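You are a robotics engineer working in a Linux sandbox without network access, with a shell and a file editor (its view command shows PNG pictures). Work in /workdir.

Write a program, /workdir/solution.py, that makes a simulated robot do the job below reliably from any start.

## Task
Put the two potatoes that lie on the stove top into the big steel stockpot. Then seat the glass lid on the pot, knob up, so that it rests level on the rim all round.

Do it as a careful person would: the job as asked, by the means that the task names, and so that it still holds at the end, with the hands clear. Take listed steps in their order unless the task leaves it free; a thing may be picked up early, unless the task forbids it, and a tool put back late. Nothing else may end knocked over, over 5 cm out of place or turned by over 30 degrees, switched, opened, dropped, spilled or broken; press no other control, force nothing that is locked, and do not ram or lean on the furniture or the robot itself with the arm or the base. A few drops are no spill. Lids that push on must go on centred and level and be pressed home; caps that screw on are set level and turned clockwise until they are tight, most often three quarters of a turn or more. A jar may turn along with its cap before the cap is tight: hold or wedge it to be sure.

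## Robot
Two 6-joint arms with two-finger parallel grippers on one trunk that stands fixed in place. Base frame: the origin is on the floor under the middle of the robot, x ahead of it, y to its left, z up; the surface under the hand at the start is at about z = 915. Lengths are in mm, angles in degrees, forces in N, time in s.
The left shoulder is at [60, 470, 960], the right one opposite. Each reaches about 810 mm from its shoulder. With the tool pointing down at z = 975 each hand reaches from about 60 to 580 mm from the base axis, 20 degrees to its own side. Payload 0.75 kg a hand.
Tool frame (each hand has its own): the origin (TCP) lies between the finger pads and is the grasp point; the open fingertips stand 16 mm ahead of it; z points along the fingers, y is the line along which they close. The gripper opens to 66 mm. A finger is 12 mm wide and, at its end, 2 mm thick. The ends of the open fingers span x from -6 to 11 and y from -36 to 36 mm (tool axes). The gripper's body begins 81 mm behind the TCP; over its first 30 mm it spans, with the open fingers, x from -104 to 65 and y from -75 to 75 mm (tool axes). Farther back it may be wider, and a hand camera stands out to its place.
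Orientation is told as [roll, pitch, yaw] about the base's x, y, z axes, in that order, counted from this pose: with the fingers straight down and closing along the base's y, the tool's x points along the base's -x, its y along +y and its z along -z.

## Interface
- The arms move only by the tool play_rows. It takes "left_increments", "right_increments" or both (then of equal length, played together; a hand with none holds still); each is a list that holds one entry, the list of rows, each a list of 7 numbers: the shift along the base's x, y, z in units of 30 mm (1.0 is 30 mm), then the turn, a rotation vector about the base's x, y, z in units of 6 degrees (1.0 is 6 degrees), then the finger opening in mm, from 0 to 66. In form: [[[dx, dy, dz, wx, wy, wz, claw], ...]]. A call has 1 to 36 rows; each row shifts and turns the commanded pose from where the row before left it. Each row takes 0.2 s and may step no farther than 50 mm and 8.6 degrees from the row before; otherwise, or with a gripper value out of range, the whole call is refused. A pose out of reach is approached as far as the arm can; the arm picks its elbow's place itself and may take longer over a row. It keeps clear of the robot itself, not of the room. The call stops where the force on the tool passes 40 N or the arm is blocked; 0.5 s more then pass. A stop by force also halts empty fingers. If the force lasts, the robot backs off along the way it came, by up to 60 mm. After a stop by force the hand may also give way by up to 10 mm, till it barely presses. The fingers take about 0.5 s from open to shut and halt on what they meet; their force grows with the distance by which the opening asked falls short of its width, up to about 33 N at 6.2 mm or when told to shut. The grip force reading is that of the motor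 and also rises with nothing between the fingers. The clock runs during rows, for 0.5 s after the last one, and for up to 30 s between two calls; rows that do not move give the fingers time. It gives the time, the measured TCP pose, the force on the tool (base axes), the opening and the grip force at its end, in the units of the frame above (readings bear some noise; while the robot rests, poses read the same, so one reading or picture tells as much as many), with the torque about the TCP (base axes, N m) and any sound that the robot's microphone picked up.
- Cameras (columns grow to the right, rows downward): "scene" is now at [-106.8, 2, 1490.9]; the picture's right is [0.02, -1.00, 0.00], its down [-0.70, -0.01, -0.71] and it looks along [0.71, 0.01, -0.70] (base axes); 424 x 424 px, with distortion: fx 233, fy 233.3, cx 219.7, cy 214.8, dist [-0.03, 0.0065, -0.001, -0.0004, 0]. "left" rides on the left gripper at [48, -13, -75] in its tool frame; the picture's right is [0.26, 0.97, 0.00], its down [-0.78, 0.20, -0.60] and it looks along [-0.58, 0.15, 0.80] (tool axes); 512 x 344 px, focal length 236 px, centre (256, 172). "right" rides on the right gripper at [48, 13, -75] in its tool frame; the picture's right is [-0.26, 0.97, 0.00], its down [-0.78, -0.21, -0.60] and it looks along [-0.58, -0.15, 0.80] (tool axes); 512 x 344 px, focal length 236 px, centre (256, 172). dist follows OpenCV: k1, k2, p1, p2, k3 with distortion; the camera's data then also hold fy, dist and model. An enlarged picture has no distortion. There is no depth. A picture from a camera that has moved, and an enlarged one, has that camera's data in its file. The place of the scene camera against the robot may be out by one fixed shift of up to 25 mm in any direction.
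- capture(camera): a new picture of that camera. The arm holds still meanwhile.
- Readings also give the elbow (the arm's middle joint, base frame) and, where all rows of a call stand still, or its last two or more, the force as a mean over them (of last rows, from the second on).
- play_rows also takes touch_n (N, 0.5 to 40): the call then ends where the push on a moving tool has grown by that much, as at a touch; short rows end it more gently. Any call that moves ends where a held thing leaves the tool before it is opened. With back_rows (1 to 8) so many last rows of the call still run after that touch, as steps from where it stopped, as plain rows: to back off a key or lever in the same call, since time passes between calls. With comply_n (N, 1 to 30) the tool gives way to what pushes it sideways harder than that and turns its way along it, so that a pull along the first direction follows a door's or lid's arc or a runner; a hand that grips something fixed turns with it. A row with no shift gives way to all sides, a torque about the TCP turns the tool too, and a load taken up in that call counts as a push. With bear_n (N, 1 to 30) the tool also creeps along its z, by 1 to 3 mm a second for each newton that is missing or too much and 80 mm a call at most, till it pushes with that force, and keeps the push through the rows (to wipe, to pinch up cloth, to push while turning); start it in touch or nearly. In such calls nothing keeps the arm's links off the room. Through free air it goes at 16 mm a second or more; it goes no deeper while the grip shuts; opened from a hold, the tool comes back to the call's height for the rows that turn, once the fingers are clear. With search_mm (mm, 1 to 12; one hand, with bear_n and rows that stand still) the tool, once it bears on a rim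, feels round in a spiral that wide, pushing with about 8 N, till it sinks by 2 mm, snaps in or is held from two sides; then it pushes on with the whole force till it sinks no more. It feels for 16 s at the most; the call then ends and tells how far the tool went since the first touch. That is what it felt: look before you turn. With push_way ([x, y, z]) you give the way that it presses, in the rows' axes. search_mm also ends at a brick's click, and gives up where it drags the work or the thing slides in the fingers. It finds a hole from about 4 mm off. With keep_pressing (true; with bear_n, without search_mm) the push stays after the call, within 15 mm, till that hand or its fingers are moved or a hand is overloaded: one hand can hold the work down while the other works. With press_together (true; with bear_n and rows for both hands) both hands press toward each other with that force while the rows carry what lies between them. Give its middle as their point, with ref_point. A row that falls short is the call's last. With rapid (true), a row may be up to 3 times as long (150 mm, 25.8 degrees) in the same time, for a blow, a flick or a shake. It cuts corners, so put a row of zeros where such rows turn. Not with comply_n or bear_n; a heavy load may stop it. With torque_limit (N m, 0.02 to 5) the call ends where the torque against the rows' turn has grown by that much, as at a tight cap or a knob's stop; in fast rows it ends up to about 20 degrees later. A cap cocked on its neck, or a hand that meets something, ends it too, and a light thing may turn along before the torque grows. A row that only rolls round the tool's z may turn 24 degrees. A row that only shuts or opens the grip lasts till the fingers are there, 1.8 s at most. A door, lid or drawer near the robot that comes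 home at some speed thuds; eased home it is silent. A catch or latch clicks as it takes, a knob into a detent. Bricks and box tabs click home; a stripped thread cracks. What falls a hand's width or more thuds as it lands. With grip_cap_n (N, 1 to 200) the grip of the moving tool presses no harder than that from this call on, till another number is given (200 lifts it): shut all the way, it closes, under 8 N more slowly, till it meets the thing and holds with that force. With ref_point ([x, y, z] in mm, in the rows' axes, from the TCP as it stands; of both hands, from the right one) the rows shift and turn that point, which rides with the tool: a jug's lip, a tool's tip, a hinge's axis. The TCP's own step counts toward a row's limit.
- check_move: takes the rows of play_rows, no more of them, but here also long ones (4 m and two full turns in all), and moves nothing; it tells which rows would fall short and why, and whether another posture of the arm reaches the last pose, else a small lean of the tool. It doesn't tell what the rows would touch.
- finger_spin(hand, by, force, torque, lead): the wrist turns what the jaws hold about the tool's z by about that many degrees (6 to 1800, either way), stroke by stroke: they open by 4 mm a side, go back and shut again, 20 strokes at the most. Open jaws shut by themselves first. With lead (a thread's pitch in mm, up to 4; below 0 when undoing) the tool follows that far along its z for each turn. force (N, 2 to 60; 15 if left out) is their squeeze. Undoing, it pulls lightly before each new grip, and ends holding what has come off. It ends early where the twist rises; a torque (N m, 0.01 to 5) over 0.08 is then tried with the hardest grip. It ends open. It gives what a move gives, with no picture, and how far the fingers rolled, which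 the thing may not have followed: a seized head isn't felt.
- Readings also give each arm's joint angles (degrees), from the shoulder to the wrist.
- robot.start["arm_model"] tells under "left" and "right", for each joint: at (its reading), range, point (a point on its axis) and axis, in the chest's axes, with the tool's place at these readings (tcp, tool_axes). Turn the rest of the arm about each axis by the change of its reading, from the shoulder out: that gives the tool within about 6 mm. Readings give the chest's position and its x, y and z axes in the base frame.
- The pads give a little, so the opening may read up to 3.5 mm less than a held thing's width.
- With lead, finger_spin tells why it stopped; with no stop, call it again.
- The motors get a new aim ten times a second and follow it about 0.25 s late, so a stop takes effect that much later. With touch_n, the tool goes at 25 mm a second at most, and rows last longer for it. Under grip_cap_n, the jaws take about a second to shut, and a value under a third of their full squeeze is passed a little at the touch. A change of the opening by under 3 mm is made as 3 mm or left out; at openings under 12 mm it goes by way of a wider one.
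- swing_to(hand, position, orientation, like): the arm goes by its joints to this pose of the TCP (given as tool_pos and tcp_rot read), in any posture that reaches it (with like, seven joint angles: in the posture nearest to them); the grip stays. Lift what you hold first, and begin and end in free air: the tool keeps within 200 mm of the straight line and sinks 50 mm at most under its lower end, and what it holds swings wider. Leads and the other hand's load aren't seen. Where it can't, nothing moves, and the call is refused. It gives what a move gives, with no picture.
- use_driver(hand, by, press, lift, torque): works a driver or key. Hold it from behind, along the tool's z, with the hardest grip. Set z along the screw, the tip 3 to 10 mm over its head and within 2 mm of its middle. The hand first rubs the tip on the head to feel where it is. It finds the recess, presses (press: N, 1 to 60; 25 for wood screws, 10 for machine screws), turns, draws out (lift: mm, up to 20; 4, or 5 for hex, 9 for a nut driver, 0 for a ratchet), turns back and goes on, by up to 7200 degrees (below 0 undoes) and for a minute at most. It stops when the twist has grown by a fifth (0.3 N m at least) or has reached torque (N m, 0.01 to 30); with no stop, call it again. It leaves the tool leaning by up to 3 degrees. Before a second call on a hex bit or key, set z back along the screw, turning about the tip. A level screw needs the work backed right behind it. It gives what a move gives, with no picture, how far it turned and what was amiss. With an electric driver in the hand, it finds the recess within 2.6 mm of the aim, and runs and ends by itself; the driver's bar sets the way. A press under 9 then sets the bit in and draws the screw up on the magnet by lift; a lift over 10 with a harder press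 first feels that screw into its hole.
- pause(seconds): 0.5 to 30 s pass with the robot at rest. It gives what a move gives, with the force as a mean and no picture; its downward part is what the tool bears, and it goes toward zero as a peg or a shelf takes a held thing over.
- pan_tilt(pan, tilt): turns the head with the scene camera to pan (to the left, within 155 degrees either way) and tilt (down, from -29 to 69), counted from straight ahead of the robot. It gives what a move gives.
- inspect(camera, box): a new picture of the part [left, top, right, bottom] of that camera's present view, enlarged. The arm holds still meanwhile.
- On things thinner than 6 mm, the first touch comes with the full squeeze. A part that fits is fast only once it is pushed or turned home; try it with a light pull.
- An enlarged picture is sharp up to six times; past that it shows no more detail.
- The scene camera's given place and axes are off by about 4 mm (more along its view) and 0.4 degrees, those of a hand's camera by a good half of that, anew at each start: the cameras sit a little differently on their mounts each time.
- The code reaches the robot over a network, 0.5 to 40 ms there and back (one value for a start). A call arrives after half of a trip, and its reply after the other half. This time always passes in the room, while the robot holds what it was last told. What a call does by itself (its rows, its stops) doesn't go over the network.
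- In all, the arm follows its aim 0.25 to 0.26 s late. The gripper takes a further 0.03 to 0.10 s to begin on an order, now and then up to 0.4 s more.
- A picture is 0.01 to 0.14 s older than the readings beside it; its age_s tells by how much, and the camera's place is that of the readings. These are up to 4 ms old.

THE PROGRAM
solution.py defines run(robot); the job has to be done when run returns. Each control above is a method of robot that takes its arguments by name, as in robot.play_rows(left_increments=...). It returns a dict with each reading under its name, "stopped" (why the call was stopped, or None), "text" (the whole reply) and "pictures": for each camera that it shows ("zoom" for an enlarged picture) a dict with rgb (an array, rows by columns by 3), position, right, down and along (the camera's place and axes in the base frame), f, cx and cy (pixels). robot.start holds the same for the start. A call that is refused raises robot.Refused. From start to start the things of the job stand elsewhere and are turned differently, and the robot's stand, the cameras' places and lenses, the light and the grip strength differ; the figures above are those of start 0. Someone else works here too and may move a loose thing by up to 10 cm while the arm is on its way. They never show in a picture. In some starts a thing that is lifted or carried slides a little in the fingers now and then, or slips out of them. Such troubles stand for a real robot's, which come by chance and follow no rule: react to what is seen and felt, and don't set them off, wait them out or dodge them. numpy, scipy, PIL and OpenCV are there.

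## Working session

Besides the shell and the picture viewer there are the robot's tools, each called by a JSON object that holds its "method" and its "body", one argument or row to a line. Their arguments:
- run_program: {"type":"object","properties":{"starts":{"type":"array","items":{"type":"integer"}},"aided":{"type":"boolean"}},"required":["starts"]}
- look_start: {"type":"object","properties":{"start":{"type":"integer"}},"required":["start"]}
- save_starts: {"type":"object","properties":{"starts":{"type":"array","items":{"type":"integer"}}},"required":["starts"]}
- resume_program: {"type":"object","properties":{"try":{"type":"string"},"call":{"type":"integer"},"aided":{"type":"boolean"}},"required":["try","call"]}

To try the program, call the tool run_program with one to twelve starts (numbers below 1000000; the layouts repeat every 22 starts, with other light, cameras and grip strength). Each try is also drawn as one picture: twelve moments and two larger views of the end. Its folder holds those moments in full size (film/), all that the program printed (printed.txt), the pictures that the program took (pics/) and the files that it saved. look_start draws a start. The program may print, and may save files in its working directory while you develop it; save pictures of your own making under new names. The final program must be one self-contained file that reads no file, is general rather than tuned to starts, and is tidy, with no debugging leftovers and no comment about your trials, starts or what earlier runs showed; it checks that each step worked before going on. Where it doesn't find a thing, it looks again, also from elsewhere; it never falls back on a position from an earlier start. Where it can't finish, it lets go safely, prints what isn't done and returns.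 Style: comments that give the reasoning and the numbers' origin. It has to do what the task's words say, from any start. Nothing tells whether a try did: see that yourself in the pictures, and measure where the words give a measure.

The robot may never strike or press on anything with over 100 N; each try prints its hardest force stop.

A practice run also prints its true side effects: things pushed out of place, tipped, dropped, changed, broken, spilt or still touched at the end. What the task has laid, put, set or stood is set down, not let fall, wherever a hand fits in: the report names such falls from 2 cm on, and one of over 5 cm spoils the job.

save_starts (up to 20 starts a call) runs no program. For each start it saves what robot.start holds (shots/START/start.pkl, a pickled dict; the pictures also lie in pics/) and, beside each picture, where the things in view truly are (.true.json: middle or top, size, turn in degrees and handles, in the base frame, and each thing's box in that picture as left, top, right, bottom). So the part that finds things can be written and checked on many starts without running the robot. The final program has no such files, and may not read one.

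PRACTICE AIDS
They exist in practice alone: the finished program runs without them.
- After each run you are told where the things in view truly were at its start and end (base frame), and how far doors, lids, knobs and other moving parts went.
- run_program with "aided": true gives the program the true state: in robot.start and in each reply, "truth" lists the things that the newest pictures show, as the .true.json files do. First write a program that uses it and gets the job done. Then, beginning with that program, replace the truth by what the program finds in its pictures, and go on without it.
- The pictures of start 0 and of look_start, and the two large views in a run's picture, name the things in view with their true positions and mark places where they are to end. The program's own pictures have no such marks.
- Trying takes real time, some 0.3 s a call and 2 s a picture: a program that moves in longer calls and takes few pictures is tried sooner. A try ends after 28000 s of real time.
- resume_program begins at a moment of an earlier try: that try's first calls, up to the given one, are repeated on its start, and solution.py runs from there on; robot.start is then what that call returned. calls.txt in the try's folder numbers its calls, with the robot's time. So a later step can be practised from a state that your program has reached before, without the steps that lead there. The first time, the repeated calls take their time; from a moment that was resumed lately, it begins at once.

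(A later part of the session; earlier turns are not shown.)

```bash
cd /workdir && cat src/a_geometry.py && cat src/b_vision.py
```

```text
"""Put two potatoes into the stockpot and seat the glass lid on it.

The head camera finds the things and later judges the lid against the pot, since
both then lie in one picture and the camera's own error cancels. The hand cameras
guide each grasp, since they see the thing against the fingers and the arm's
error cancels. Lengths are in mm, angles in degrees, places in the base frame.
"""
from dataclasses import dataclass

import cv2
import numpy as np
from scipy import ndimage
from scipy.optimize import least_squares
from scipy.spatial.transform import Rotation

# ---------------------------------------------------------------- the things
TOP = 915.0                 # stove top
POT_R, POT_INNER_R = 105.0, 101.0
RIM = TOP + 125.0
POT_FLOOR = TOP + 4.0
HANDLE_R, HANDLE_Z, HANDLE_HALF = 145.0, TOP + 113.5, 42.0
LID_R = 109.0               # flat underneath: nothing centres it but the hand
KNOB_UP = 43.0              # middle of the knob's disc over the lid's underside
KNOB_R = 20.0
POTATO = np.array([42.0, 28.3, 25.5])       # half length, width and height
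POTATO_Z = TOP + 24.0

# ----------------------------------------------------------------- the robot
UP = np.array([0.0, 0.0, 1.0])
SHOULDER = {"left": np.array([60.0, 470.0, 960.0]), "right": np.array([60.0, -470.0, 960.0])}
UPPER_ARM, FOREARM, HAND = np.array([60.0, 0.0, 300.0]), 300.0, 200.0   # from the arm model
UPPER_LENGTH = np.linalg.norm(UPPER_ARM)
# The wrist stays 20 mm short of the straight arm's 606: beyond that, the joints'
# friction alone reads as nearly the 40 N at which the robot stops.
EASY_REACH, REACH, FULL_REACH = 550.0, 586.0, 597.0
TOOL_DOWN = np.diag([-1.0, 1.0, -1.0])
HAND_TO_TOOL = np.array([[0.0, 0.0, 1.0], [0.0, 1.0, 0.0], [-1.0, 0.0, 0.0]])
OPEN, SHUT = 66.0, 0.0


def unit(v):
    return v / np.linalg.norm(v, axis=-1, keepdims=True)


def heading(degrees):
    a = np.radians(degrees)
    return np.stack([np.cos(a), np.sin(a), np.zeros_like(a)], axis=-1)


def turn(rotvec):
    return Rotation.from_rotvec(rotvec, degrees=True).as_matrix()


def flat_distance(a, b):
    return float(np.hypot(a[0] - b[0], a[1] - b[1]))


# A pose is [x, y, z, out, side, roll]: the TCP, then the tool's lean from straight
# down (outward and sideways) and its roll, all counted from the upright plane through
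# shoulder and TCP. Blending such poses never winds the wrist the long way round.
def azimuth(hand, point):
    d = np.asarray(point)[..., :2] - SHOULDER[hand][:2]
    return np.degrees(np.arctan2(d[..., 1], d[..., 0]))


def tool_axes(hand, pose):
    """The tool's axes as columns, for one pose or many."""
    pose = np.asarray(pose, float)
    lean = np.stack([pose[..., 4], -pose[..., 3], 0 * pose[..., 3]], axis=-1)
    return (turn(azimuth(hand, pose)[..., None] * UP) @ turn(lean)
            @ turn(pose[..., 5:6] * UP) @ TOOL_DOWN)


def pose_of(hand, point, axes):
    own = turn(-azimuth(hand, point) * UP) @ axes @ TOOL_DOWN
    pivot = np.cross(UP, own[:, 2])
    sine = np.linalg.norm(pivot)
    lean = pivot * np.degrees(np.arctan2(sine, own[2, 2])) / max(sine, 1e-9)
    rest = turn(-lean) @ own
    return np.r_[point, -lean[1], lean[0], np.degrees(np.arctan2(rest[1, 0], rest[0, 0]))]


def shifted(hand, pose, shift):
    """The pose moved without turning the tool."""
    return pose_of(hand, pose[:3] + shift, tool_axes(hand, pose))


def wrist_of(hand, poses):
    return np.asarray(poses)[..., :3] - HAND * tool_axes(hand, poses)[..., 2]


def span_of(hand, poses):
    return np.linalg.norm(wrist_of(hand, poses) - SHOULDER[hand], axis=-1)


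def euler(order, *angles):
    return Rotation.from_euler(order, np.stack(angles, axis=-1), degrees=True).as_matrix()


def joints_of(hand, poses):
    """Waist, shoulder, elbow, forearm roll, wrist bend and tool spin for the poses,
    elbow up, with the signs of the right arm's readings."""
    wrist, span = wrist_of(hand, poses), span_of(hand, poses)
    rise = np.arcsin((wrist[..., 2] - SHOULDER[hand][2]) / span)

    def corner(side, opposite):
        return np.arccos(np.clip((side ** 2 + span ** 2 - opposite ** 2) / (2 * side * span), -1, 1))

    waist = azimuth(hand, wrist)
    shoulder = np.degrees(np.arctan2(UPPER_ARM[2], UPPER_ARM[0]) - rise - corner(UPPER_LENGTH, FOREARM))
    dip = np.degrees(corner(FOREARM, UPPER_LENGTH) - rise)
    rest = np.swapaxes(euler("ZY", waist, dip), -1, -2) @ tool_axes(hand, poses) @ HAND_TO_TOOL.T
    # Of the wrist's two solutions, the one with the forearm rolled by under 90 degrees.
    sign = np.where(rest[..., 2, 0] > 0, -1.0, 1.0)
    roll = np.arctan2(sign * rest[..., 1, 0], -sign * rest[..., 2, 0])
    bend = sign * np.arccos(np.clip(rest[..., 0, 0], -1, 1))
    spin = np.arctan2(sign * rest[..., 0, 1], sign * rest[..., 0, 2])
    return np.stack([waist, shoulder, 90 + dip - shoulder, *np.degrees([roll, bend, spin])], axis=-1)


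def tool_at(hand, joints):
    """The TCP and the tool's axes at these joint angles."""
    waist, shoulder, elbow, roll, bend, spin = np.moveaxis(joints, -1, 0)
    forearm = euler("ZY", waist, shoulder + elbow - 90)
    axes = forearm @ euler("XYX", roll, bend, spin) @ HAND_TO_TOOL
    point = SHOULDER[hand] + euler("ZY", waist, shoulder) @ UPPER_ARM + FOREARM * forearm[..., 0]
    return point + HAND * axes[..., 2], axes


def strain(hand, poses, reach=REACH):
    """0 for poses that the arm takes at ease, else how far (mm or degrees) they are
    beyond that. A nearly straight wrist is avoided, as the forearm would spin there."""
    joints = joints_of(hand, poses)
    bend, spin = joints[..., 4], joints[..., 5]
    return np.maximum.reduce([span_of(hand, poses) - reach, 7 - bend, bend - 120,
                              np.abs(spin) - 155, 0 * bend])


def hull_points(hand):
    """Points on the open gripper's outside in tool axes, taken from its outline in
    pictures and from the spans given for it."""
    points = []

    def slab(xs, ys, zs):
        points.extend((x, y, z) for x in xs for y in ys for z in zs)

    for z, low, high, y in ((16, -6, 11, 36), (0, -11, 15, 42), (-20, -19, 21, 51),
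                            (-33, -24, 25, 57), (-47, -29, 29, 62), (-62, -25, 25, 62)):
        slab((low, high), (-y, y), (z,))                            # fingers
    slab((-22, 22), (-75, -38, 0, 38, 75), (-79, -91, -102))        # rail
    side = 1 if hand == "right" else -1
    slab((55,), (4 * side, 29 * side), (-73, -97))                  # hand camera
    slab((65,), (4 * side, 29 * side), (-85,))
    for x, z in ((-103, -96), (-114, -120), (-65, -112), (-76, -141)):
        slab((x,), (-22, 22), (z,))                                 # bracket opposite
    for z, r in ((-120, 30), (-145, 42), (-175, 36), (-200, 36), (-230, 30)):
        points.extend(r * heading(np.arange(0.0, 360, 45)) + z * UP)    # wrist
    return np.array(points, float)


HULL = {hand: hull_points(hand) for hand in SHOULDER}


def placed(hand, poses, points):
    """Points given in tool axes, for each of the poses, in the base frame."""
    poses = np.asarray(poses, float)
    return poses[..., None, :3] + points @ np.swapaxes(tool_axes(hand, poses), -1, -2)


# -------------------------------------------------------------------- vision
# Steel and glass mirror the black stove, so pot, lid and knob are told by their
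# outlines: an outline is (points, tangents) round the thing's own origin.
def ramp(value, low, high):
    return np.clip((value - low) / (high - low), 0, 1)


def blurred(image, sigma):
    return cv2.GaussianBlur(image, (0, 0), sigma)


class View:
    """An undistorted picture with its camera. shift corrects the camera's place."""

    def __init__(self, picture, shift=0.0):
        self.rgb = picture["rgb"].astype(np.float32)
        self.eye = np.array(picture["position"]) + shift
        self.axes = np.column_stack([picture[name] for name in ("right", "down", "along")])
        self.f = picture["f"]
        self.middle = np.array([picture["cx"], picture["cy"]]) - 0.5
        self.edge_fields = {}

    def project(self, points):
        d = (points - self.eye) @ self.axes
        return self.middle + self.f * d[..., :2] / np.maximum(d[..., 2:], 1)

    def shows(self, points):
        pixels = self.project(points)
        return ((pixels >= 0) & (pixels < self.rgb.shape[1::-1])).all(axis=-1)

    def grain(self, point):
        """Millimetres a pixel at that point."""
        return float((point - self.eye) @ self.axes[:, 2]) / self.f

    def on_level(self, pixels, z):
        rays = np.concatenate([(pixels - self.middle) / self.f, np.ones_like(pixels[..., :1])], -1) @ self.axes.T
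        return self.eye + rays * (z - self.eye[2]) / np.minimum(rays[..., 2:], -1e-3)

    @staticmethod
    def sample(image, pixels):
        rows = pixels.astype(np.float32).reshape(-1, *pixels.shape[-2:])
        values = [cv2.remap(image, rows[first:first + 30000], None, cv2.INTER_LINEAR)
                  for first in range(0, len(rows), 30000)]
        return np.concatenate(values).reshape(pixels.shape[:-1] + image.shape[2:])

    def edges(self, blur):
        """The gradient's direction as a doubled angle, so that light-to-dark and
        dark-to-light agree, scaled so that faint and glaring edges count alike."""
        if not self.edge_fields:
            smooth = blurred(np.sqrt(self.rgb + 8), 0.7)
            gx, gy = cv2.Sobel(smooth, -1, 1, 0), cv2.Sobel(smooth, -1, 0, 1)
            xx, yy, xy = (gx * gx).sum(axis=2), (gy * gy).sum(axis=2), (gx * gy).sum(axis=2)
            energy = xx + yy
            scale = 0.5 * (energy + blurred(energy, 2.0)) + 2 * np.percentile(energy, 30) + 0.15
            self.edge_fields[0] = np.dstack([xx - yy, 2 * xy]) / scale[..., None]
        if blur not in self.edge_fields:
            self.edge_fields[blur] = blurred(self.edge_fields[0], blur)
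        return self.edge_fields[blur]

    def support(self, points, tangents, blur):
        """Per point, about 1 on an edge along its tangent, 0 on plain ground, below 0
        on an edge across it."""
        pixels = self.project(points)
        u, v = np.moveaxis(self.project(points + tangents) - pixels, -1, 0)
        field = self.sample(self.edges(blur), pixels)
        return (field[..., 0] * (v * v - u * u) - field[..., 1] * 2 * u * v) / (u * u + v * v + 1e-9)

    def tan(self):
        """1 where the picture has a potato's colour. With the greys balanced, its hue
        is 30 to 33 degrees (up to 55 in glare), that of the wooden counter 14 to 21."""
        rgb = blurred(self.rgb, 0.7)
        high, low = rgb.max(axis=2), rgb.min(axis=2)
        grey = rgb[(high < 250) & (low > 40) & (low > 0.72 * high)]
        cast = grey.mean(axis=0) / grey.mean() if len(grey) > 500 else 1
        hue, colour, light = np.moveaxis(cv2.cvtColor(rgb / cast / 255, cv2.COLOR_RGB2HSV), -1, 0)
        tan = ramp(hue, 22, 27) * ramp(hue, 68, 58) * ramp(colour, 0.22, 0.38)
        # Mirror images in the stove and the pot have under half the potato's brightness.
        lit = light[(tan > 0.9) & (light > 0.2)]
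        tan *= ramp(light / (np.percentile(lit, 80) if len(lit) > 20 else 1), 0.25, 0.5)
        return np.maximum(tan, ndimage.binary_fill_holes(tan > 0.5))    # highlights are white


def lattice(*axes):
    return np.stack(np.meshgrid(*axes, indexing="ij"), axis=-1).reshape(-1, len(axes))


def peaks(places, scores, apart, count):
    """Indices of the best-scoring places, no two closer than apart."""
    scores, found = scores.copy(), []
    while len(found) < count and np.isfinite(scores.max()):
        found.append(int(np.argmax(scores)))
        scores[np.linalg.norm(places - places[found[-1]], axis=-1) < apart] = -np.inf
    return found


def climb(score, start, steps, halvings):
    """Pattern search: go to the best neighbour; halve the steps when none is better.
    steps holds one row for each way in which the parameters may change."""
    moves = lattice(*[(0, -1, 1)] * len(steps)) @ np.array(steps, float)
    for _ in range(halvings):
        for _ in range(8):
            scores = score(start + moves)
            best = int(np.argmax(scores))
            start = start + moves[best]
            if best == 0:
                break
        moves = moves / 2
    return start, float(scores[best])


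def ring(radius, z, count=90):
    ways = heading(np.arange(count) * 360.0 / count)
    return radius * ways + z * UP, np.cross(UP, ways)


def joined(*outlines):
    return tuple(np.concatenate(parts) for parts in zip(*outlines))


def turned_solid(profile):
    return np.concatenate([ring(radius, z, 48)[0] for radius, z in profile])


def contour(solids, eye, spacing):
    """The joint outline, seen from eye, of convex solids given by points on them."""
    ahead = unit(-eye)
    across = unit(np.cross(ahead, UP + [1e-3, 0, 0]))
    basis = np.column_stack([across, np.cross(ahead, across)]) * np.linalg.norm(eye)

    def flat(points):
        return ((points - eye) @ basis / ((points - eye) @ ahead)[:, None]).astype(np.float32)

    loops = [solid[cv2.convexHull(flat(solid), returnPoints=False)[:, 0]] for solid in solids]
    outlines = []
    for loop in loops:
        closed = np.vstack([loop, loop[:1]])
        run = np.r_[0, np.cumsum(np.linalg.norm(np.diff(flat(closed), axis=0), axis=1))]
        marks = np.arange(0, run[-1], spacing)[:, None] + [0, -0.5, 0.5]
        points, behind, before = np.stack([np.interp(marks.T, run, c, period=run[-1]) for c in closed.T], -1)
        free = np.ones(len(points), bool)
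        for other in loops:
            if other is not loop:
                free &= [cv2.pointPolygonTest(flat(other), p.tolist(), False) < 0 for p in flat(points)]
        outlines.append((points[free], (before - behind)[free]))
    return joined(*outlines)


# Radii and heights at which the edges show in enlarged pictures.
KNOB = [turned_solid([(7.3, -10), (20.3, -4), (19.6, 4), (18.6, 6), (16.3, 7)]),
        turned_solid([(7.3, -26), (7.3, -10)])]
POT_RIM = joined(ring(104.6, -0.5, 60), ring(101.9, -0.5, 60))
POT_BODY = [turned_solid([(103.7, 0), (103.7, TOP - RIM)])]
LID_EDGE = ring(109.5, 4.8)


def knob_outline(eye, spacing=2.0):
    return contour(KNOB, eye, spacing)


def lid_outline(eye):
    """The edge and the knob, round the middle of the lid's underside."""
    points, tangents = knob_outline(eye - KNOB_UP * UP, 4.0)
    return joined(LID_EDGE, (points + KNOB_UP * UP, tangents))


def body_outline(eye, yaw):
    """What a lid leaves in sight of the pot, round the middle of its rim: the sides, the
    foot, and both edges of the handles' 8 mm tube."""
    r, half = 136.3, 34.5
    line = [(x, side * half, 1, 0) for x in np.linspace(108, r - 14, 4) for side in (-1, 1)]
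    line += [(r, y, 0, 1) for y in np.arange(-21, 22, 6)]
    line = np.vstack([line, -np.array(line)])
    axes = turn(yaw * UP)[:, :2].T
    tube, ways = line[:, :2] @ axes + (HANDLE_Z - RIM) * UP, line[:, 2:] @ axes
    aside = 4 * unit(np.cross(ways, tube - eye))
    points, tangents = contour(POT_BODY, eye, 7.0)
    low = points[:, 2] < -25
    return joined((tube + aside, ways), (tube - aside, ways), (points[low], tangents[low]))


def rating(view, outline, blur):
    """Mean support of the outline as a function of its poses [x, y, z, tilt about x, y]."""
    points, tangents = outline

    def score(poses):
        if poses.shape[1] == 3:
            return view.support(poses[:, None] + points, tangents, blur).mean(axis=1)
        tilts = np.swapaxes(turn(np.pad(poses[:, 3:], ((0, 0), (0, 1)))), 1, 2)
        return view.support(poses[:, None, :3] + points @ tilts, tangents @ tilts, blur).mean(axis=1)

    return score


def fit_level(view, outline, guess, within):
    """The place near guess, and at its height, where the outline fits best, and how well."""
    step = 3 * view.grain(guess)
    offsets = np.arange(-(within // step), within // step + 1) * step
    places = guess + lattice(offsets, offsets, [0.0])
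    starts = places[peaks(places, rating(view, outline, 2.0)(places), 3 * step, 3)]
    return max((climb(rating(view, outline, 0.8), start, step / 2 * np.eye(3)[:2], 4) for start in starts),
               key=lambda fit: fit[1])


def sight_steps(view, point, size):
    """Steps across and along the line of sight that each move the outline of a thing of
    that radius by about a pixel."""
    ray = unit(point - view.eye)
    across = unit(np.cross(ray, view.axes[:, 1]))
    return view.grain(point) * np.array([across, np.cross(ray, across), ray * np.linalg.norm(point - view.eye) / size])


def sighted_places(view, outline, size, guess, within, deep):
    """Rough fits of an outline within so many mm across the line of sight and so deep
    along it. The distance comes from the thing's size."""
    steps = 3 * sight_steps(view, guess, size)
    counts = np.ceil(np.array([within, within, deep]) / np.linalg.norm(steps, axis=1))
    places = guess + lattice(*[np.arange(-count, count + 1) for count in counts]) @ steps
    return places[peaks(places, rating(view, outline, 2.0)(places), 6, 4)]


def pot_outline(eye, yaw):
    return joined(POT_RIM, body_outline(eye, yaw))


def fit_pot(view, guess):
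    """The pot, with its rim at whatever height its size tells, and how well the rim fits."""
    fits = [climb(rating(view, POT_RIM, 0.8), start, 1.5 * sight_steps(view, start, POT_R), 4)
            for start in sighted_places(view, ring(103.3, -0.5, 45), POT_R, guess, 40, 40)]
    centre, score = max(fits, key=lambda fit: fit[1])
    yaws = np.arange(0.0, 180, 1.5)
    handles = [rating(view, body_outline(view.eye - centre, yaw), 1.2)(centre[None]) for yaw in yaws]
    yaw = yaws[np.argmax(handles)]
    centre, _ = climb(rating(view, pot_outline(view.eye - centre, yaw), 0.8), centre,
                      sight_steps(view, centre, POT_R), 3)
    return Pot(centre, yaw), score


def fit_lid(view, guess, within):
    """The middle of the underside of a lid that lies level at the height of guess, or
    None. The knob must show too: the burner rings are as large as the lid."""
    lid, _ = fit_level(view, lid_outline(view.eye - guess), guess, within)
    top = lid + KNOB_UP * UP
    _, knob = fit_level(view, knob_outline(view.eye - top), top, 3)
    _, edge = fit_level(view, LID_EDGE, lid, 3)
    return lid if edge > 0.42 and knob > 0.3 else None


def fit_knob(view, guess, within):
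    """The middle of the knob's disc in a hand picture, and how well it fits. The tilt is
    left free, since the hand truly leans some degrees otherwise than it reads."""
    fits = []
    for start in sighted_places(view, knob_outline(view.eye - guess, 3.0), KNOB_R, guess, within, 0.7 * within):
        pose = np.r_[start, 0, 0]
        for blur in (1.5, 0.8):
            steps = np.zeros((5, 5))
            steps[:3, :3], steps[3:, 3:] = sight_steps(view, pose[:3], KNOB_R), 2 * np.eye(2)
            fit = rating(view, knob_outline(turn([-pose[3], -pose[4], 0]) @ (view.eye - pose[:3])), blur)
            pose, score = climb(lambda p: fit(p) - 0.0005 * (p[:, 3:] ** 2).sum(axis=1), pose, blur * steps, 2)
        fits.append((pose[:3], score))
    return max(fits, key=lambda fit: fit[1])


def stove_places(z, step):
    """Places all over the stove, wherever the robot's stand may be against it."""
    return lattice(np.arange(250.0, 800, step), np.arange(-520.0, 480, step), [z])


def likely_places(view, outline, z, count):
    """Where on the stove, at that height, the outline fits best."""
    places = stove_places(z, 6.0)
    places = places[view.shows(places)]
    points, tangents = outline
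    score = rating(view, (points[::2], tangents[::2]), 1.0)
    scores = np.concatenate([score(part) for part in np.array_split(places, 8)])
    fits = [climb(rating(view, outline, 0.8), start, 3 * np.eye(3)[:2], 2)
            for start in places[peaks(places, scores, 30, 2 * count)]]
    return [place for place, _ in sorted(fits, key=lambda fit: -fit[1])[:count]]


def potato_rating(view, tan):
    """As a function of poses [x, y, z, yaw]: 1 where an ellipsoid's outline has potato
    colour all inside and none outside, 0 on plain ground of any colour."""
    sizes = np.array([0.35, 0.7, 0.85, 0.95, 1.05, 1.15, 1.3])
    weights = np.array([0.1, 0.12, 0.14, 0.14, -0.2, -0.18, -0.12])
    circle = heading(np.arange(0.0, 360, 15))
    signed = (2 * tan - 1).astype(np.float32)

    def score(poses):
        axes = turn(poses[:, 3:] * UP)
        eye = np.einsum("mij,mi->mj", axes, view.eye - poses[:, :3]) / POTATO     # as if a unit ball
        across = unit(np.cross(eye, UP + [1e-3, 0, 0]))
        frame = np.stack([across, unit(np.cross(eye, across))], axis=1)
        frame /= np.sqrt(np.maximum(1 - 1 / (eye * eye).sum(axis=1), 0.1))[:, None, None]
        rim = circle[:, :2] @ (frame * POTATO) @ np.swapaxes(axes, 1, 2)
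        pixels = view.project(poses[:, None, None, :3] + sizes[:, None, None] * rim[:, None])
        return view.sample(signed, pixels).mean(axis=2) @ weights

    return score


def potatoes_in(view, places, least, close=False):
    """The potatoes seen at or next to these places that score at least so much, best
    first. From close by, their size tells their height too."""
    tan = view.tan()
    score = potato_rating(view, blurred(tan, 0.8))
    places = places[view.sample(blurred(tan, 1.5), view.project(places)[None])[0] > 0.6]
    if not len(places):
        return []
    yaws = np.arange(0.0, 180, 45)
    scores = np.array([score(np.c_[places, np.full(len(places), yaw)]) for yaw in yaws])
    fits = []
    for i in peaks(places, scores.max(axis=0), 35, 6):
        steps = [[4, 0, 0, 0], [0, 4, 0, 0], [0, 0, 0, 12]]
        if close:
            steps.append([*(4 * unit(places[i] - view.eye)), 0])
        fits.append(climb(lambda poses: score(poses) - 0.0002 * (poses[:, 2] - places[i, 2]) ** 2,
                          np.r_[places[i], yaws[scores[:, i].argmax()]], steps, 4))
    found = []
    for pose, value in sorted(fits, key=lambda fit: -fit[1]):
        if value > least and all(flat_distance(pose, other.centre) > 42 for other in found):
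            found.append(Potato(pose[:3], pose[3], value))
    return found


def disc(centre, radius, step):
    offsets = np.arange(-radius, radius + 1, step)
    places = lattice(offsets, offsets, [0.0])
    return centre + places[np.linalg.norm(places, axis=1) <= radius]
```

```bash
cd /workdir && cat src/c_plan.py src/d_motion.py
```

```text
# ------------------------------------------------------------------ planning
@dataclass
class Pot:
    centre: np.ndarray      # of the rim
    yaw: float              # of the line through both handles


@dataclass
class Potato:
    centre: np.ndarray
    yaw: float              # of the long axis
    score: float = 1.0      # how well its picture fitted

    def axes(self):
        return turn(self.yaw * UP)

    def skin(self):
        """Points on its surface, from its centre."""
        ways = np.array([w for w in np.ndindex(3, 3, 3) if w != (1, 1, 1)]) - 1.0
        return (unit(ways) * POTATO) @ self.axes().T


def box_gap(*beyond):
    """Distance from a box, given by how far a point lies beyond each pair of its faces."""
    beyond = np.array(beyond)
    return np.linalg.norm(np.maximum(beyond, 0), axis=0) + np.minimum(beyond.max(axis=0), 0)


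def pot_gap(points, pot, hollow):
    d = (points - pot.centre) @ turn(pot.yaw * UP)
    r = np.hypot(d[..., 0], d[..., 1])
    if hollow:              # all round the opening counts as solid, the handles with it
        return box_gap(POT_INNER_R - r, d[..., 2])
    handles = box_gap(np.abs(d[..., 0]) - HANDLE_R, np.abs(d[..., 1]) - HANDLE_HALF,
                      np.abs(points[..., 2] - HANDLE_Z) - 8)
    return np.minimum(box_gap(r - POT_R, d[..., 2]), handles)


def potato_gap(points, potato):
    d = (points - potato.centre) @ potato.axes()
    size = np.linalg.norm(d / POTATO, axis=-1) + 1e-9
    return np.linalg.norm(d, axis=-1) * (1 - 1 / size)


def arm_points(hand, poses):
    """The gripper's hull and the underside of the forearm (30 mm thick from its axis)."""
    wrist, joints = wrist_of(hand, poses), joints_of(hand, poses)
    forearm = euler("ZY", joints[..., 0], joints[..., 1] + joints[..., 2] - 90)[..., 0]
    along = np.arange(40.0, 201, 40)[:, None]
    under = wrist[..., None, :] - along * forearm[..., None, :] - 30 * UP
    return np.concatenate([placed(hand, poses, HULL[hand]), under], axis=-2)


def crowding(gap, wanted):
    """Cost of a gap: nothing from the wanted one on, rising ever faster below it."""
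    return np.maximum(wanted - gap, 0) ** 2 / wanted


CARRY_Z = RIM + 70.0        # TCP height at which a held potato clears the rim by over 25 mm
LID_LIFT = 30.0             # of the carried lid over the rim; the arm may sag by 15 mm
KNOB_AHEAD = 85.0           # from there the knob is in view, and out of the fingers' way


def plan_pick(hand, potato, pot, others):
    """The grasp across the potato's width with most room round it: (pose over it, grasp
    pose), or None. The tool leans as far as reach and the neighbours ask."""
    grasps, overs, effort = [], [], []
    stove = potato.centre[2] - (POTATO_Z - TOP)
    for flip in (0, 180):
        for pitch in range(-50, 51, 5):
            for bank in range(-20, 21, 5):
                axes = (turn((potato.yaw + flip) * UP) @ turn([bank, 0, 0])
                        @ turn([0, pitch, 0]) @ TOOL_DOWN)
                # The pads reach about 12 mm past the potato's middle, unless that
                # would bring a fingertip within 8 mm of the stove.
                point = potato.centre - 4 * axes[:, 2]
                lowest = point[2] + (HULL[hand][:12] @ axes[2]).min()
                point = point + max(0.0, stove + 8 - lowest) * UP
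                grasp = pose_of(hand, point, axes)
                for slant in (1.0, 0.5):
                    way = UP + slant * (axes[:, 2] / axes[2, 2] - UP)
                    grasps.append(grasp)
                    overs.append(pose_of(hand, point + way * (CARRY_Z - point[2]), axes))
                    effort.append(0.004 * pitch ** 2 + 0.03 * bank ** 2
                                  + 0.0003 * grasp[5] ** 2 + (slant < 1))
    grasps, overs = np.array(grasps), np.array(overs)
    paths = grasps[:, None] + np.linspace(0, 1, 8)[:, None] * (overs - grasps)[:, None]
    flat = paths.reshape(-1, 6)
    points = arm_points(hand, flat)
    gap = pot_gap(points, pot, hollow=False).min(axis=-1)
    for other in others:    # a potato only rolls when brushed, so it may come closer
        gap = np.minimum(gap, potato_gap(points, other).min(axis=-1) + 12)
    gap = gap.reshape(len(paths), -1).min(axis=1)
    beyond = strain(hand, flat).reshape(len(paths), -1).max(axis=1)
    beyond[np.abs(overs[:, 5] - grasps[:, 5]) > 90] = 99
    best = np.argmin(np.array(effort) + 1.5 * crowding(gap, 35) + 30 * beyond)
    if beyond[best] > 3 or gap[best] < 3:
        return None
    return overs[best], grasps[best]


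def plan_drop(hand, load, pot, inside, first):
    """The way into the pot: (pose over the rim, pose that lays the potato down), or None.
    load: the held potato's skin in tool axes. inside: potatoes that lie there already.
    The first potato goes to one side, to leave room for the second."""
    steps = np.linspace(0, 1, 9)[:, None]
    out = heading(azimuth(hand, pot.centre))
    across = np.cross(UP, out)

    def build(v):
        low = np.column_stack([pot.centre + v[:, :1] * out + v[:, 1:2] * across, v[:, 2:5]])
        sole = (load @ np.swapaxes(tool_axes(hand, low), -1, -2))[..., 2].min(axis=-1)
        low[:, 2] = POT_FLOOR - sole + np.abs(v[:, 5])
        high = low.copy()
        high[:, :2] += (v[:, 6:7] * out + v[:, 7:8] * across)[:, :2]
        high[:, 2] = RIM + 25 - sole
        high[:, 3] += v[:, 8]
        return high, low

    def judge(v):
        high, low = build(v)
        flat = (low[:, None] + steps * (high - low)[:, None]).reshape(-1, 6)
        body, held = arm_points(hand, flat), placed(hand, flat, load)
        gap = np.minimum(pot_gap(body, pot, True).min(axis=-1), pot_gap(held, pot, True).min(axis=-1) + 8)
        gap = gap.reshape(len(v), -1).min(axis=1)
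        beyond = strain(hand, flat, FULL_REACH).reshape(len(v), -1).max(axis=1)
        stretch = np.maximum(span_of(hand, flat) - REACH, 0).reshape(len(v), -1).max(axis=1)
        end = placed(hand, low, np.vstack([load, HULL[hand][:20]]))
        # How far the potato's middle sinks once it is let go: kept well under 2 cm.
        fall = end[:, :len(load), 2].mean(axis=1) - POT_FLOOR - POTATO[2]
        cost = (3 * crowding(gap, 22) + 30 * beyond + 0.8 * stretch + 0.15 * fall + 2 * np.maximum(fall - 13, 0)
                + 0.001 * v[:, 2] ** 2 + 0.002 * v[:, 3] ** 2 + 0.0003 * v[:, 4] ** 2
                + 0.0005 * (v[:, 6] ** 2 + v[:, 7] ** 2) + 0.002 * v[:, 8] ** 2
                + crowding(end[:, len(load):, 2].min(axis=1) - POT_FLOOR, 6))
        for potato in inside:
            cost += 0.3 * crowding(potato_gap(end, potato).min(axis=1), 10)
            cost += crowding(np.linalg.norm(end[:, :len(load), :2].mean(axis=1) - potato.centre[:2], axis=1), 65)
        if first:
            cost += 0.5 * crowding(np.hypot(v[:, 0], v[:, 1]), 60)
        return cost, gap, beyond

    # Cross-entropy search: draw many ways, then draw again round the best of them.
    rng = np.random.default_rng(0)
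    results = []
    for side in (-35.0, 0.0, 35.0):
        mean = np.array([15, side, 20, side / 3, 0, 4, 0, 0, 0])
        spread = np.array([30, 20, 15, 10, 40, 4, 25, 15, 8.0])
        for _ in range(18):
            draws = mean + spread * rng.standard_normal((120, 9))
            draws[0] = mean
            elite = draws[np.argsort(judge(draws)[0])[:16]]
            mean, spread = elite.mean(axis=0), 0.4 * spread + 0.65 * elite.std(axis=0)
        results.append(elite[0])
    results = np.array(results)
    cost, gap, beyond = judge(results)
    best = np.argmin(cost)
    if beyond[best] > 3 or gap[best] < 0:
        return None
    high, low = build(results)
    return high[best], low[best]


def grip_poses(place, lean, rises=(0.0,)):
    """Poses that hold the knob of a lid whose underside is so far above the place."""
    return np.array([np.r_[place + (KNOB_UP + rise) * UP, lean, 0, 0] for rise in rises])


def backed_off(hand, pose, distance):
    return shifted(hand, pose, -distance * tool_axes(hand, pose)[:, 2])


def lid_goal(hand, lean, pot):
    """The place nearest to the middle of the rim to which this hand can bring the lid."""
    shorts = np.arange(0.0, 300, 2)
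    places = pot.centre - shorts[:, None] * heading(azimuth(hand, pot.centre))
    poses = np.array([grip_poses(place, lean, [LID_LIFT])[0] for place in places])
    return places[np.argmax(strain(hand, poses, REACH + 4) <= 0)]


def plan_lid(hand, lid, pot):
    """How to take the lid to bring it nearest to its seat: (cost, lean), or None. The
    more the tool leans outward, the farther it reaches; the lid then keeps that lean.
    Beyond 60 degrees the hand camera would come down on the glass."""
    options = []
    for lean in np.arange(24.0, 61, 2):
        way = grip_poses(lid, lean, np.linspace(0, max(RIM + LID_LIFT - lid[2], 0), 4))
        way = np.vstack([way, backed_off(hand, way[0], KNOB_AHEAD)])
        if strain(hand, way).max() > 0 or pot_gap(arm_points(hand, way), pot, False).min() < 8:
            continue
        goal = lid_goal(hand, lean, pot)
        stretch = max(span_of(hand, grip_poses(goal, lean))[0] - EASY_REACH, 0)
        options.append((flat_distance(goal, pot.centre) + 0.3 * stretch + 0.02 * lean, lean))
    return min(options, default=None)


def free_spot(near, radius, pot, suits):
    """The place on the stove nearest to near that suits and leaves a thing of that
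    radius clear of the pot, or None. The ranges hold for any stand of the robot."""
    places = lattice(np.arange(370.0, 640, 20), np.arange(-280.0, 200, 20), [TOP])
    places = places[pot_gap(places + (HANDLE_Z - TOP) * UP, pot, False) > radius + 20]
    places = places[np.argsort(np.linalg.norm(places - near, axis=1))]
    return next((place for place in places if suits(place)), None)


# -------------------------------------------------------------------- motion
PARK = {"left": np.array([250.0, 430.0, 1170.0, 0, 0, 0]),
        "right": np.array([250.0, -400.0, 1170.0, 0, 0, 0])}


def friction_lead(hand, points):
    """By how much each joint's command must lead for it to slide, [toward smaller,
    toward larger] angles, as measured in free air. The shoulder's friction grows with
    the weight it lifts, so with the hand's distance: 3 degrees, or 35 mm, at full reach."""
    radius = np.linalg.norm(points[..., :2] - SHOULDER[hand][:2], axis=-1)
    lead = np.tile([[-0.1, 0.0, -0.9, 0.0, -0.2, 0.0], [0.1, 0.0, 0.2, 0.0, 0.3, 0.0]], (len(points), 1, 1))
    lead[:, 0, 1] = -0.005 * np.maximum(radius - 120, 0)
    return lead


class Slipped(Exception):
    """The held thing has left the fingers."""


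class Arm:
    """One arm. Its joints stick until their command leads them by a degree or so, so
    each is told its wanted angle plus that lead, which is learnt anew at every move."""

    def __init__(self, robot, hand):
        self.robot, self.hand = robot, hand
        self.reading = robot.start
        self.claw = OPEN
        self.held = None        # the opening at which it gripped what it holds
        self.aim_at(self.pose)

    def aim_at(self, pose):
        """Take note of a command that was set by other means than rows."""
        self.aim = joints_of(self.hand, pose)
        self.learnt = np.zeros((2, 6))

    @property
    def point(self):
        return np.array(self.reading[f"{self.hand}_tool_pos"])

    @property
    def axes(self):
        return euler("xyz", *self.reading[f"{self.hand}_tcp_rot"]) @ TOOL_DOWN

    @property
    def pose(self):
        return pose_of(self.hand, self.point, self.axes)

    @property
    def joints(self):
        angles = np.delete(self.reading[f"{self.hand}_joint angles"], 2)
        return angles * ([-1, 1, 1, -1, 1, -1] if self.hand == "left" else 1)

    @property
    def opening(self):
        return self.reading[f"{self.hand}_opening"]

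    def look(self):
        return View(self.robot.capture(camera=self.hand)["pictures"][self.hand])

    def swing_aside(self):
        """Swing out of the head camera's way. The command is then known exactly."""
        pose = PARK[self.hand]
        angles = Rotation.from_matrix(tool_axes(self.hand, pose) @ TOOL_DOWN).as_euler("xyz", degrees=True)
        self.reading = self.robot.swing_to(hand=self.hand, position=pose[:3].tolist(),
                                           orientation=angles.tolist(),
                                           like=self.reading[f"{self.hand}_joint angles"])
        self.aim_at(self.pose if self.reading["stopped"] else pose)

    def play(self, aims):
        """Command these joint angles, one set a row. False if the robot stopped."""
        points, axes = tool_at(self.hand, np.vstack([self.aim, aims]))
        turns = Rotation.from_matrix(axes[1:] @ np.swapaxes(axes[:-1], 1, 2)).as_rotvec(degrees=True)
        rows = []
        for shift, twist in zip(np.diff(points, axis=0), turns):
            parts = int(max(np.linalg.norm(shift) / 45, np.linalg.norm(twist) / 8)) + 1
            rows += [[*(shift / 30 / parts).tolist(), *(twist / 6 / parts).tolist(), self.claw]] * parts
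        for first in range(0, len(rows), 36):
            self.reading = self.robot.play_rows(**{f"{self.hand}_increments": [rows[first:first + 36]]})
            if self.reading["stopped"]:
                break
        if self.reading["stopped"]:
            self.aim_at(self.pose)
        else:
            self.aim = aims[-1]
        if self.held is not None and self.opening < self.held / 3:
            self.held = None
            raise Slipped
        return not self.reading["stopped"]

    def move(self, pose, step=22.0):
        """Go to the pose once, setting off and arriving gently. step: mean mm a row."""
        start, before = self.pose, self.joints
        change = pose - start
        swing = abs(azimuth(self.hand, pose) - azimuth(self.hand, start)) + np.linalg.norm(change[3:])
        count = int(np.ceil(max(np.linalg.norm(change[:3]) / step, swing / 4.0, 1)))
        ease = (1 - np.cos(np.pi * np.arange(1, count + 1) / count)) / 2
        path = start + ease[:, None] * change
        wanted, friction = joints_of(self.hand, path), friction_lead(self.hand, path[:, :3])

        each = np.arange(6)
        aim, at, way = self.aim.copy(), before.copy(), np.full(6, -1)
        aims = []
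        for angles, lead in zip(wanted, friction):
            going = np.abs(angles - at) > 0.09      # less is within the readings' grain
            way[going] = (angles > at)[going]
            at[going] = angles[going]
            aim = np.where(going, angles + (lead + self.learnt)[way, each], aim)
            aims.append(aim)
        if not self.play(np.array(aims)):
            return False

        # A joint that is still stuck gets a little more than it misses.
        asked = way >= 0
        stuck = np.abs(self.joints - before) < 0.12
        learnt = self.aim - self.joints - friction[-1, way, each] + 0.1 * stuck * (2 * way - 1)
        self.learnt[way[asked], each[asked]] = np.clip(learnt, -3, 3)[asked]
        return True

    def reach(self, pose, within=2.0, step=22.0, tries=6):
        """Move until the TCP reads within so many mm of the pose; False if it doesn't."""
        for _ in range(tries):
            if self.move(pose, step) and np.linalg.norm(pose[:3] - self.point) <= within:
                return True
        return False

    def lower(self, pose, step=10.0):
        """Go down toward the pose. True if something holds the hand up on the way; the
        joints are then told the middle of their friction, so that they stop pressing."""
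        learnt = self.learnt.copy()
        for _ in range(6):
            height, finished = self.point[2], self.move(pose, step)
            if self.point[2] - pose[2] < 3:
                return False
            if finished and height - self.point[2] < 1.5:
                break
        self.learnt = learnt
        lead = friction_lead(self.hand, self.point[None])[0] + learnt
        self.play((self.joints + lead.mean(axis=0))[None])
        return True

    def grip(self, least, most):
        """Shut the fingers. True if they hold something of a width in that range."""
        self.claw = SHUT
        self.play(np.array([self.aim] * 3))
        if least <= self.opening <= most:
            self.held = self.opening
        return self.held is not None

    def release(self):
        self.claw, self.held = OPEN, None
        self.play(np.array([self.aim] * 2))

    def park(self):
        """Rise clear of the things, then go out of the head camera's way."""
        pose = self.pose
        if pose[2] < CARRY_Z + 10:
            pose[2] = CARRY_Z + 20
            while strain(self.hand, pose) > 0 and span_of(self.hand, pose) > REACH:
                pose[:3] -= 5 * heading(azimuth(self.hand, pose))
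            self.reach(pose, 15)
        self.reach(PARK[self.hand], 25, step=30)
```

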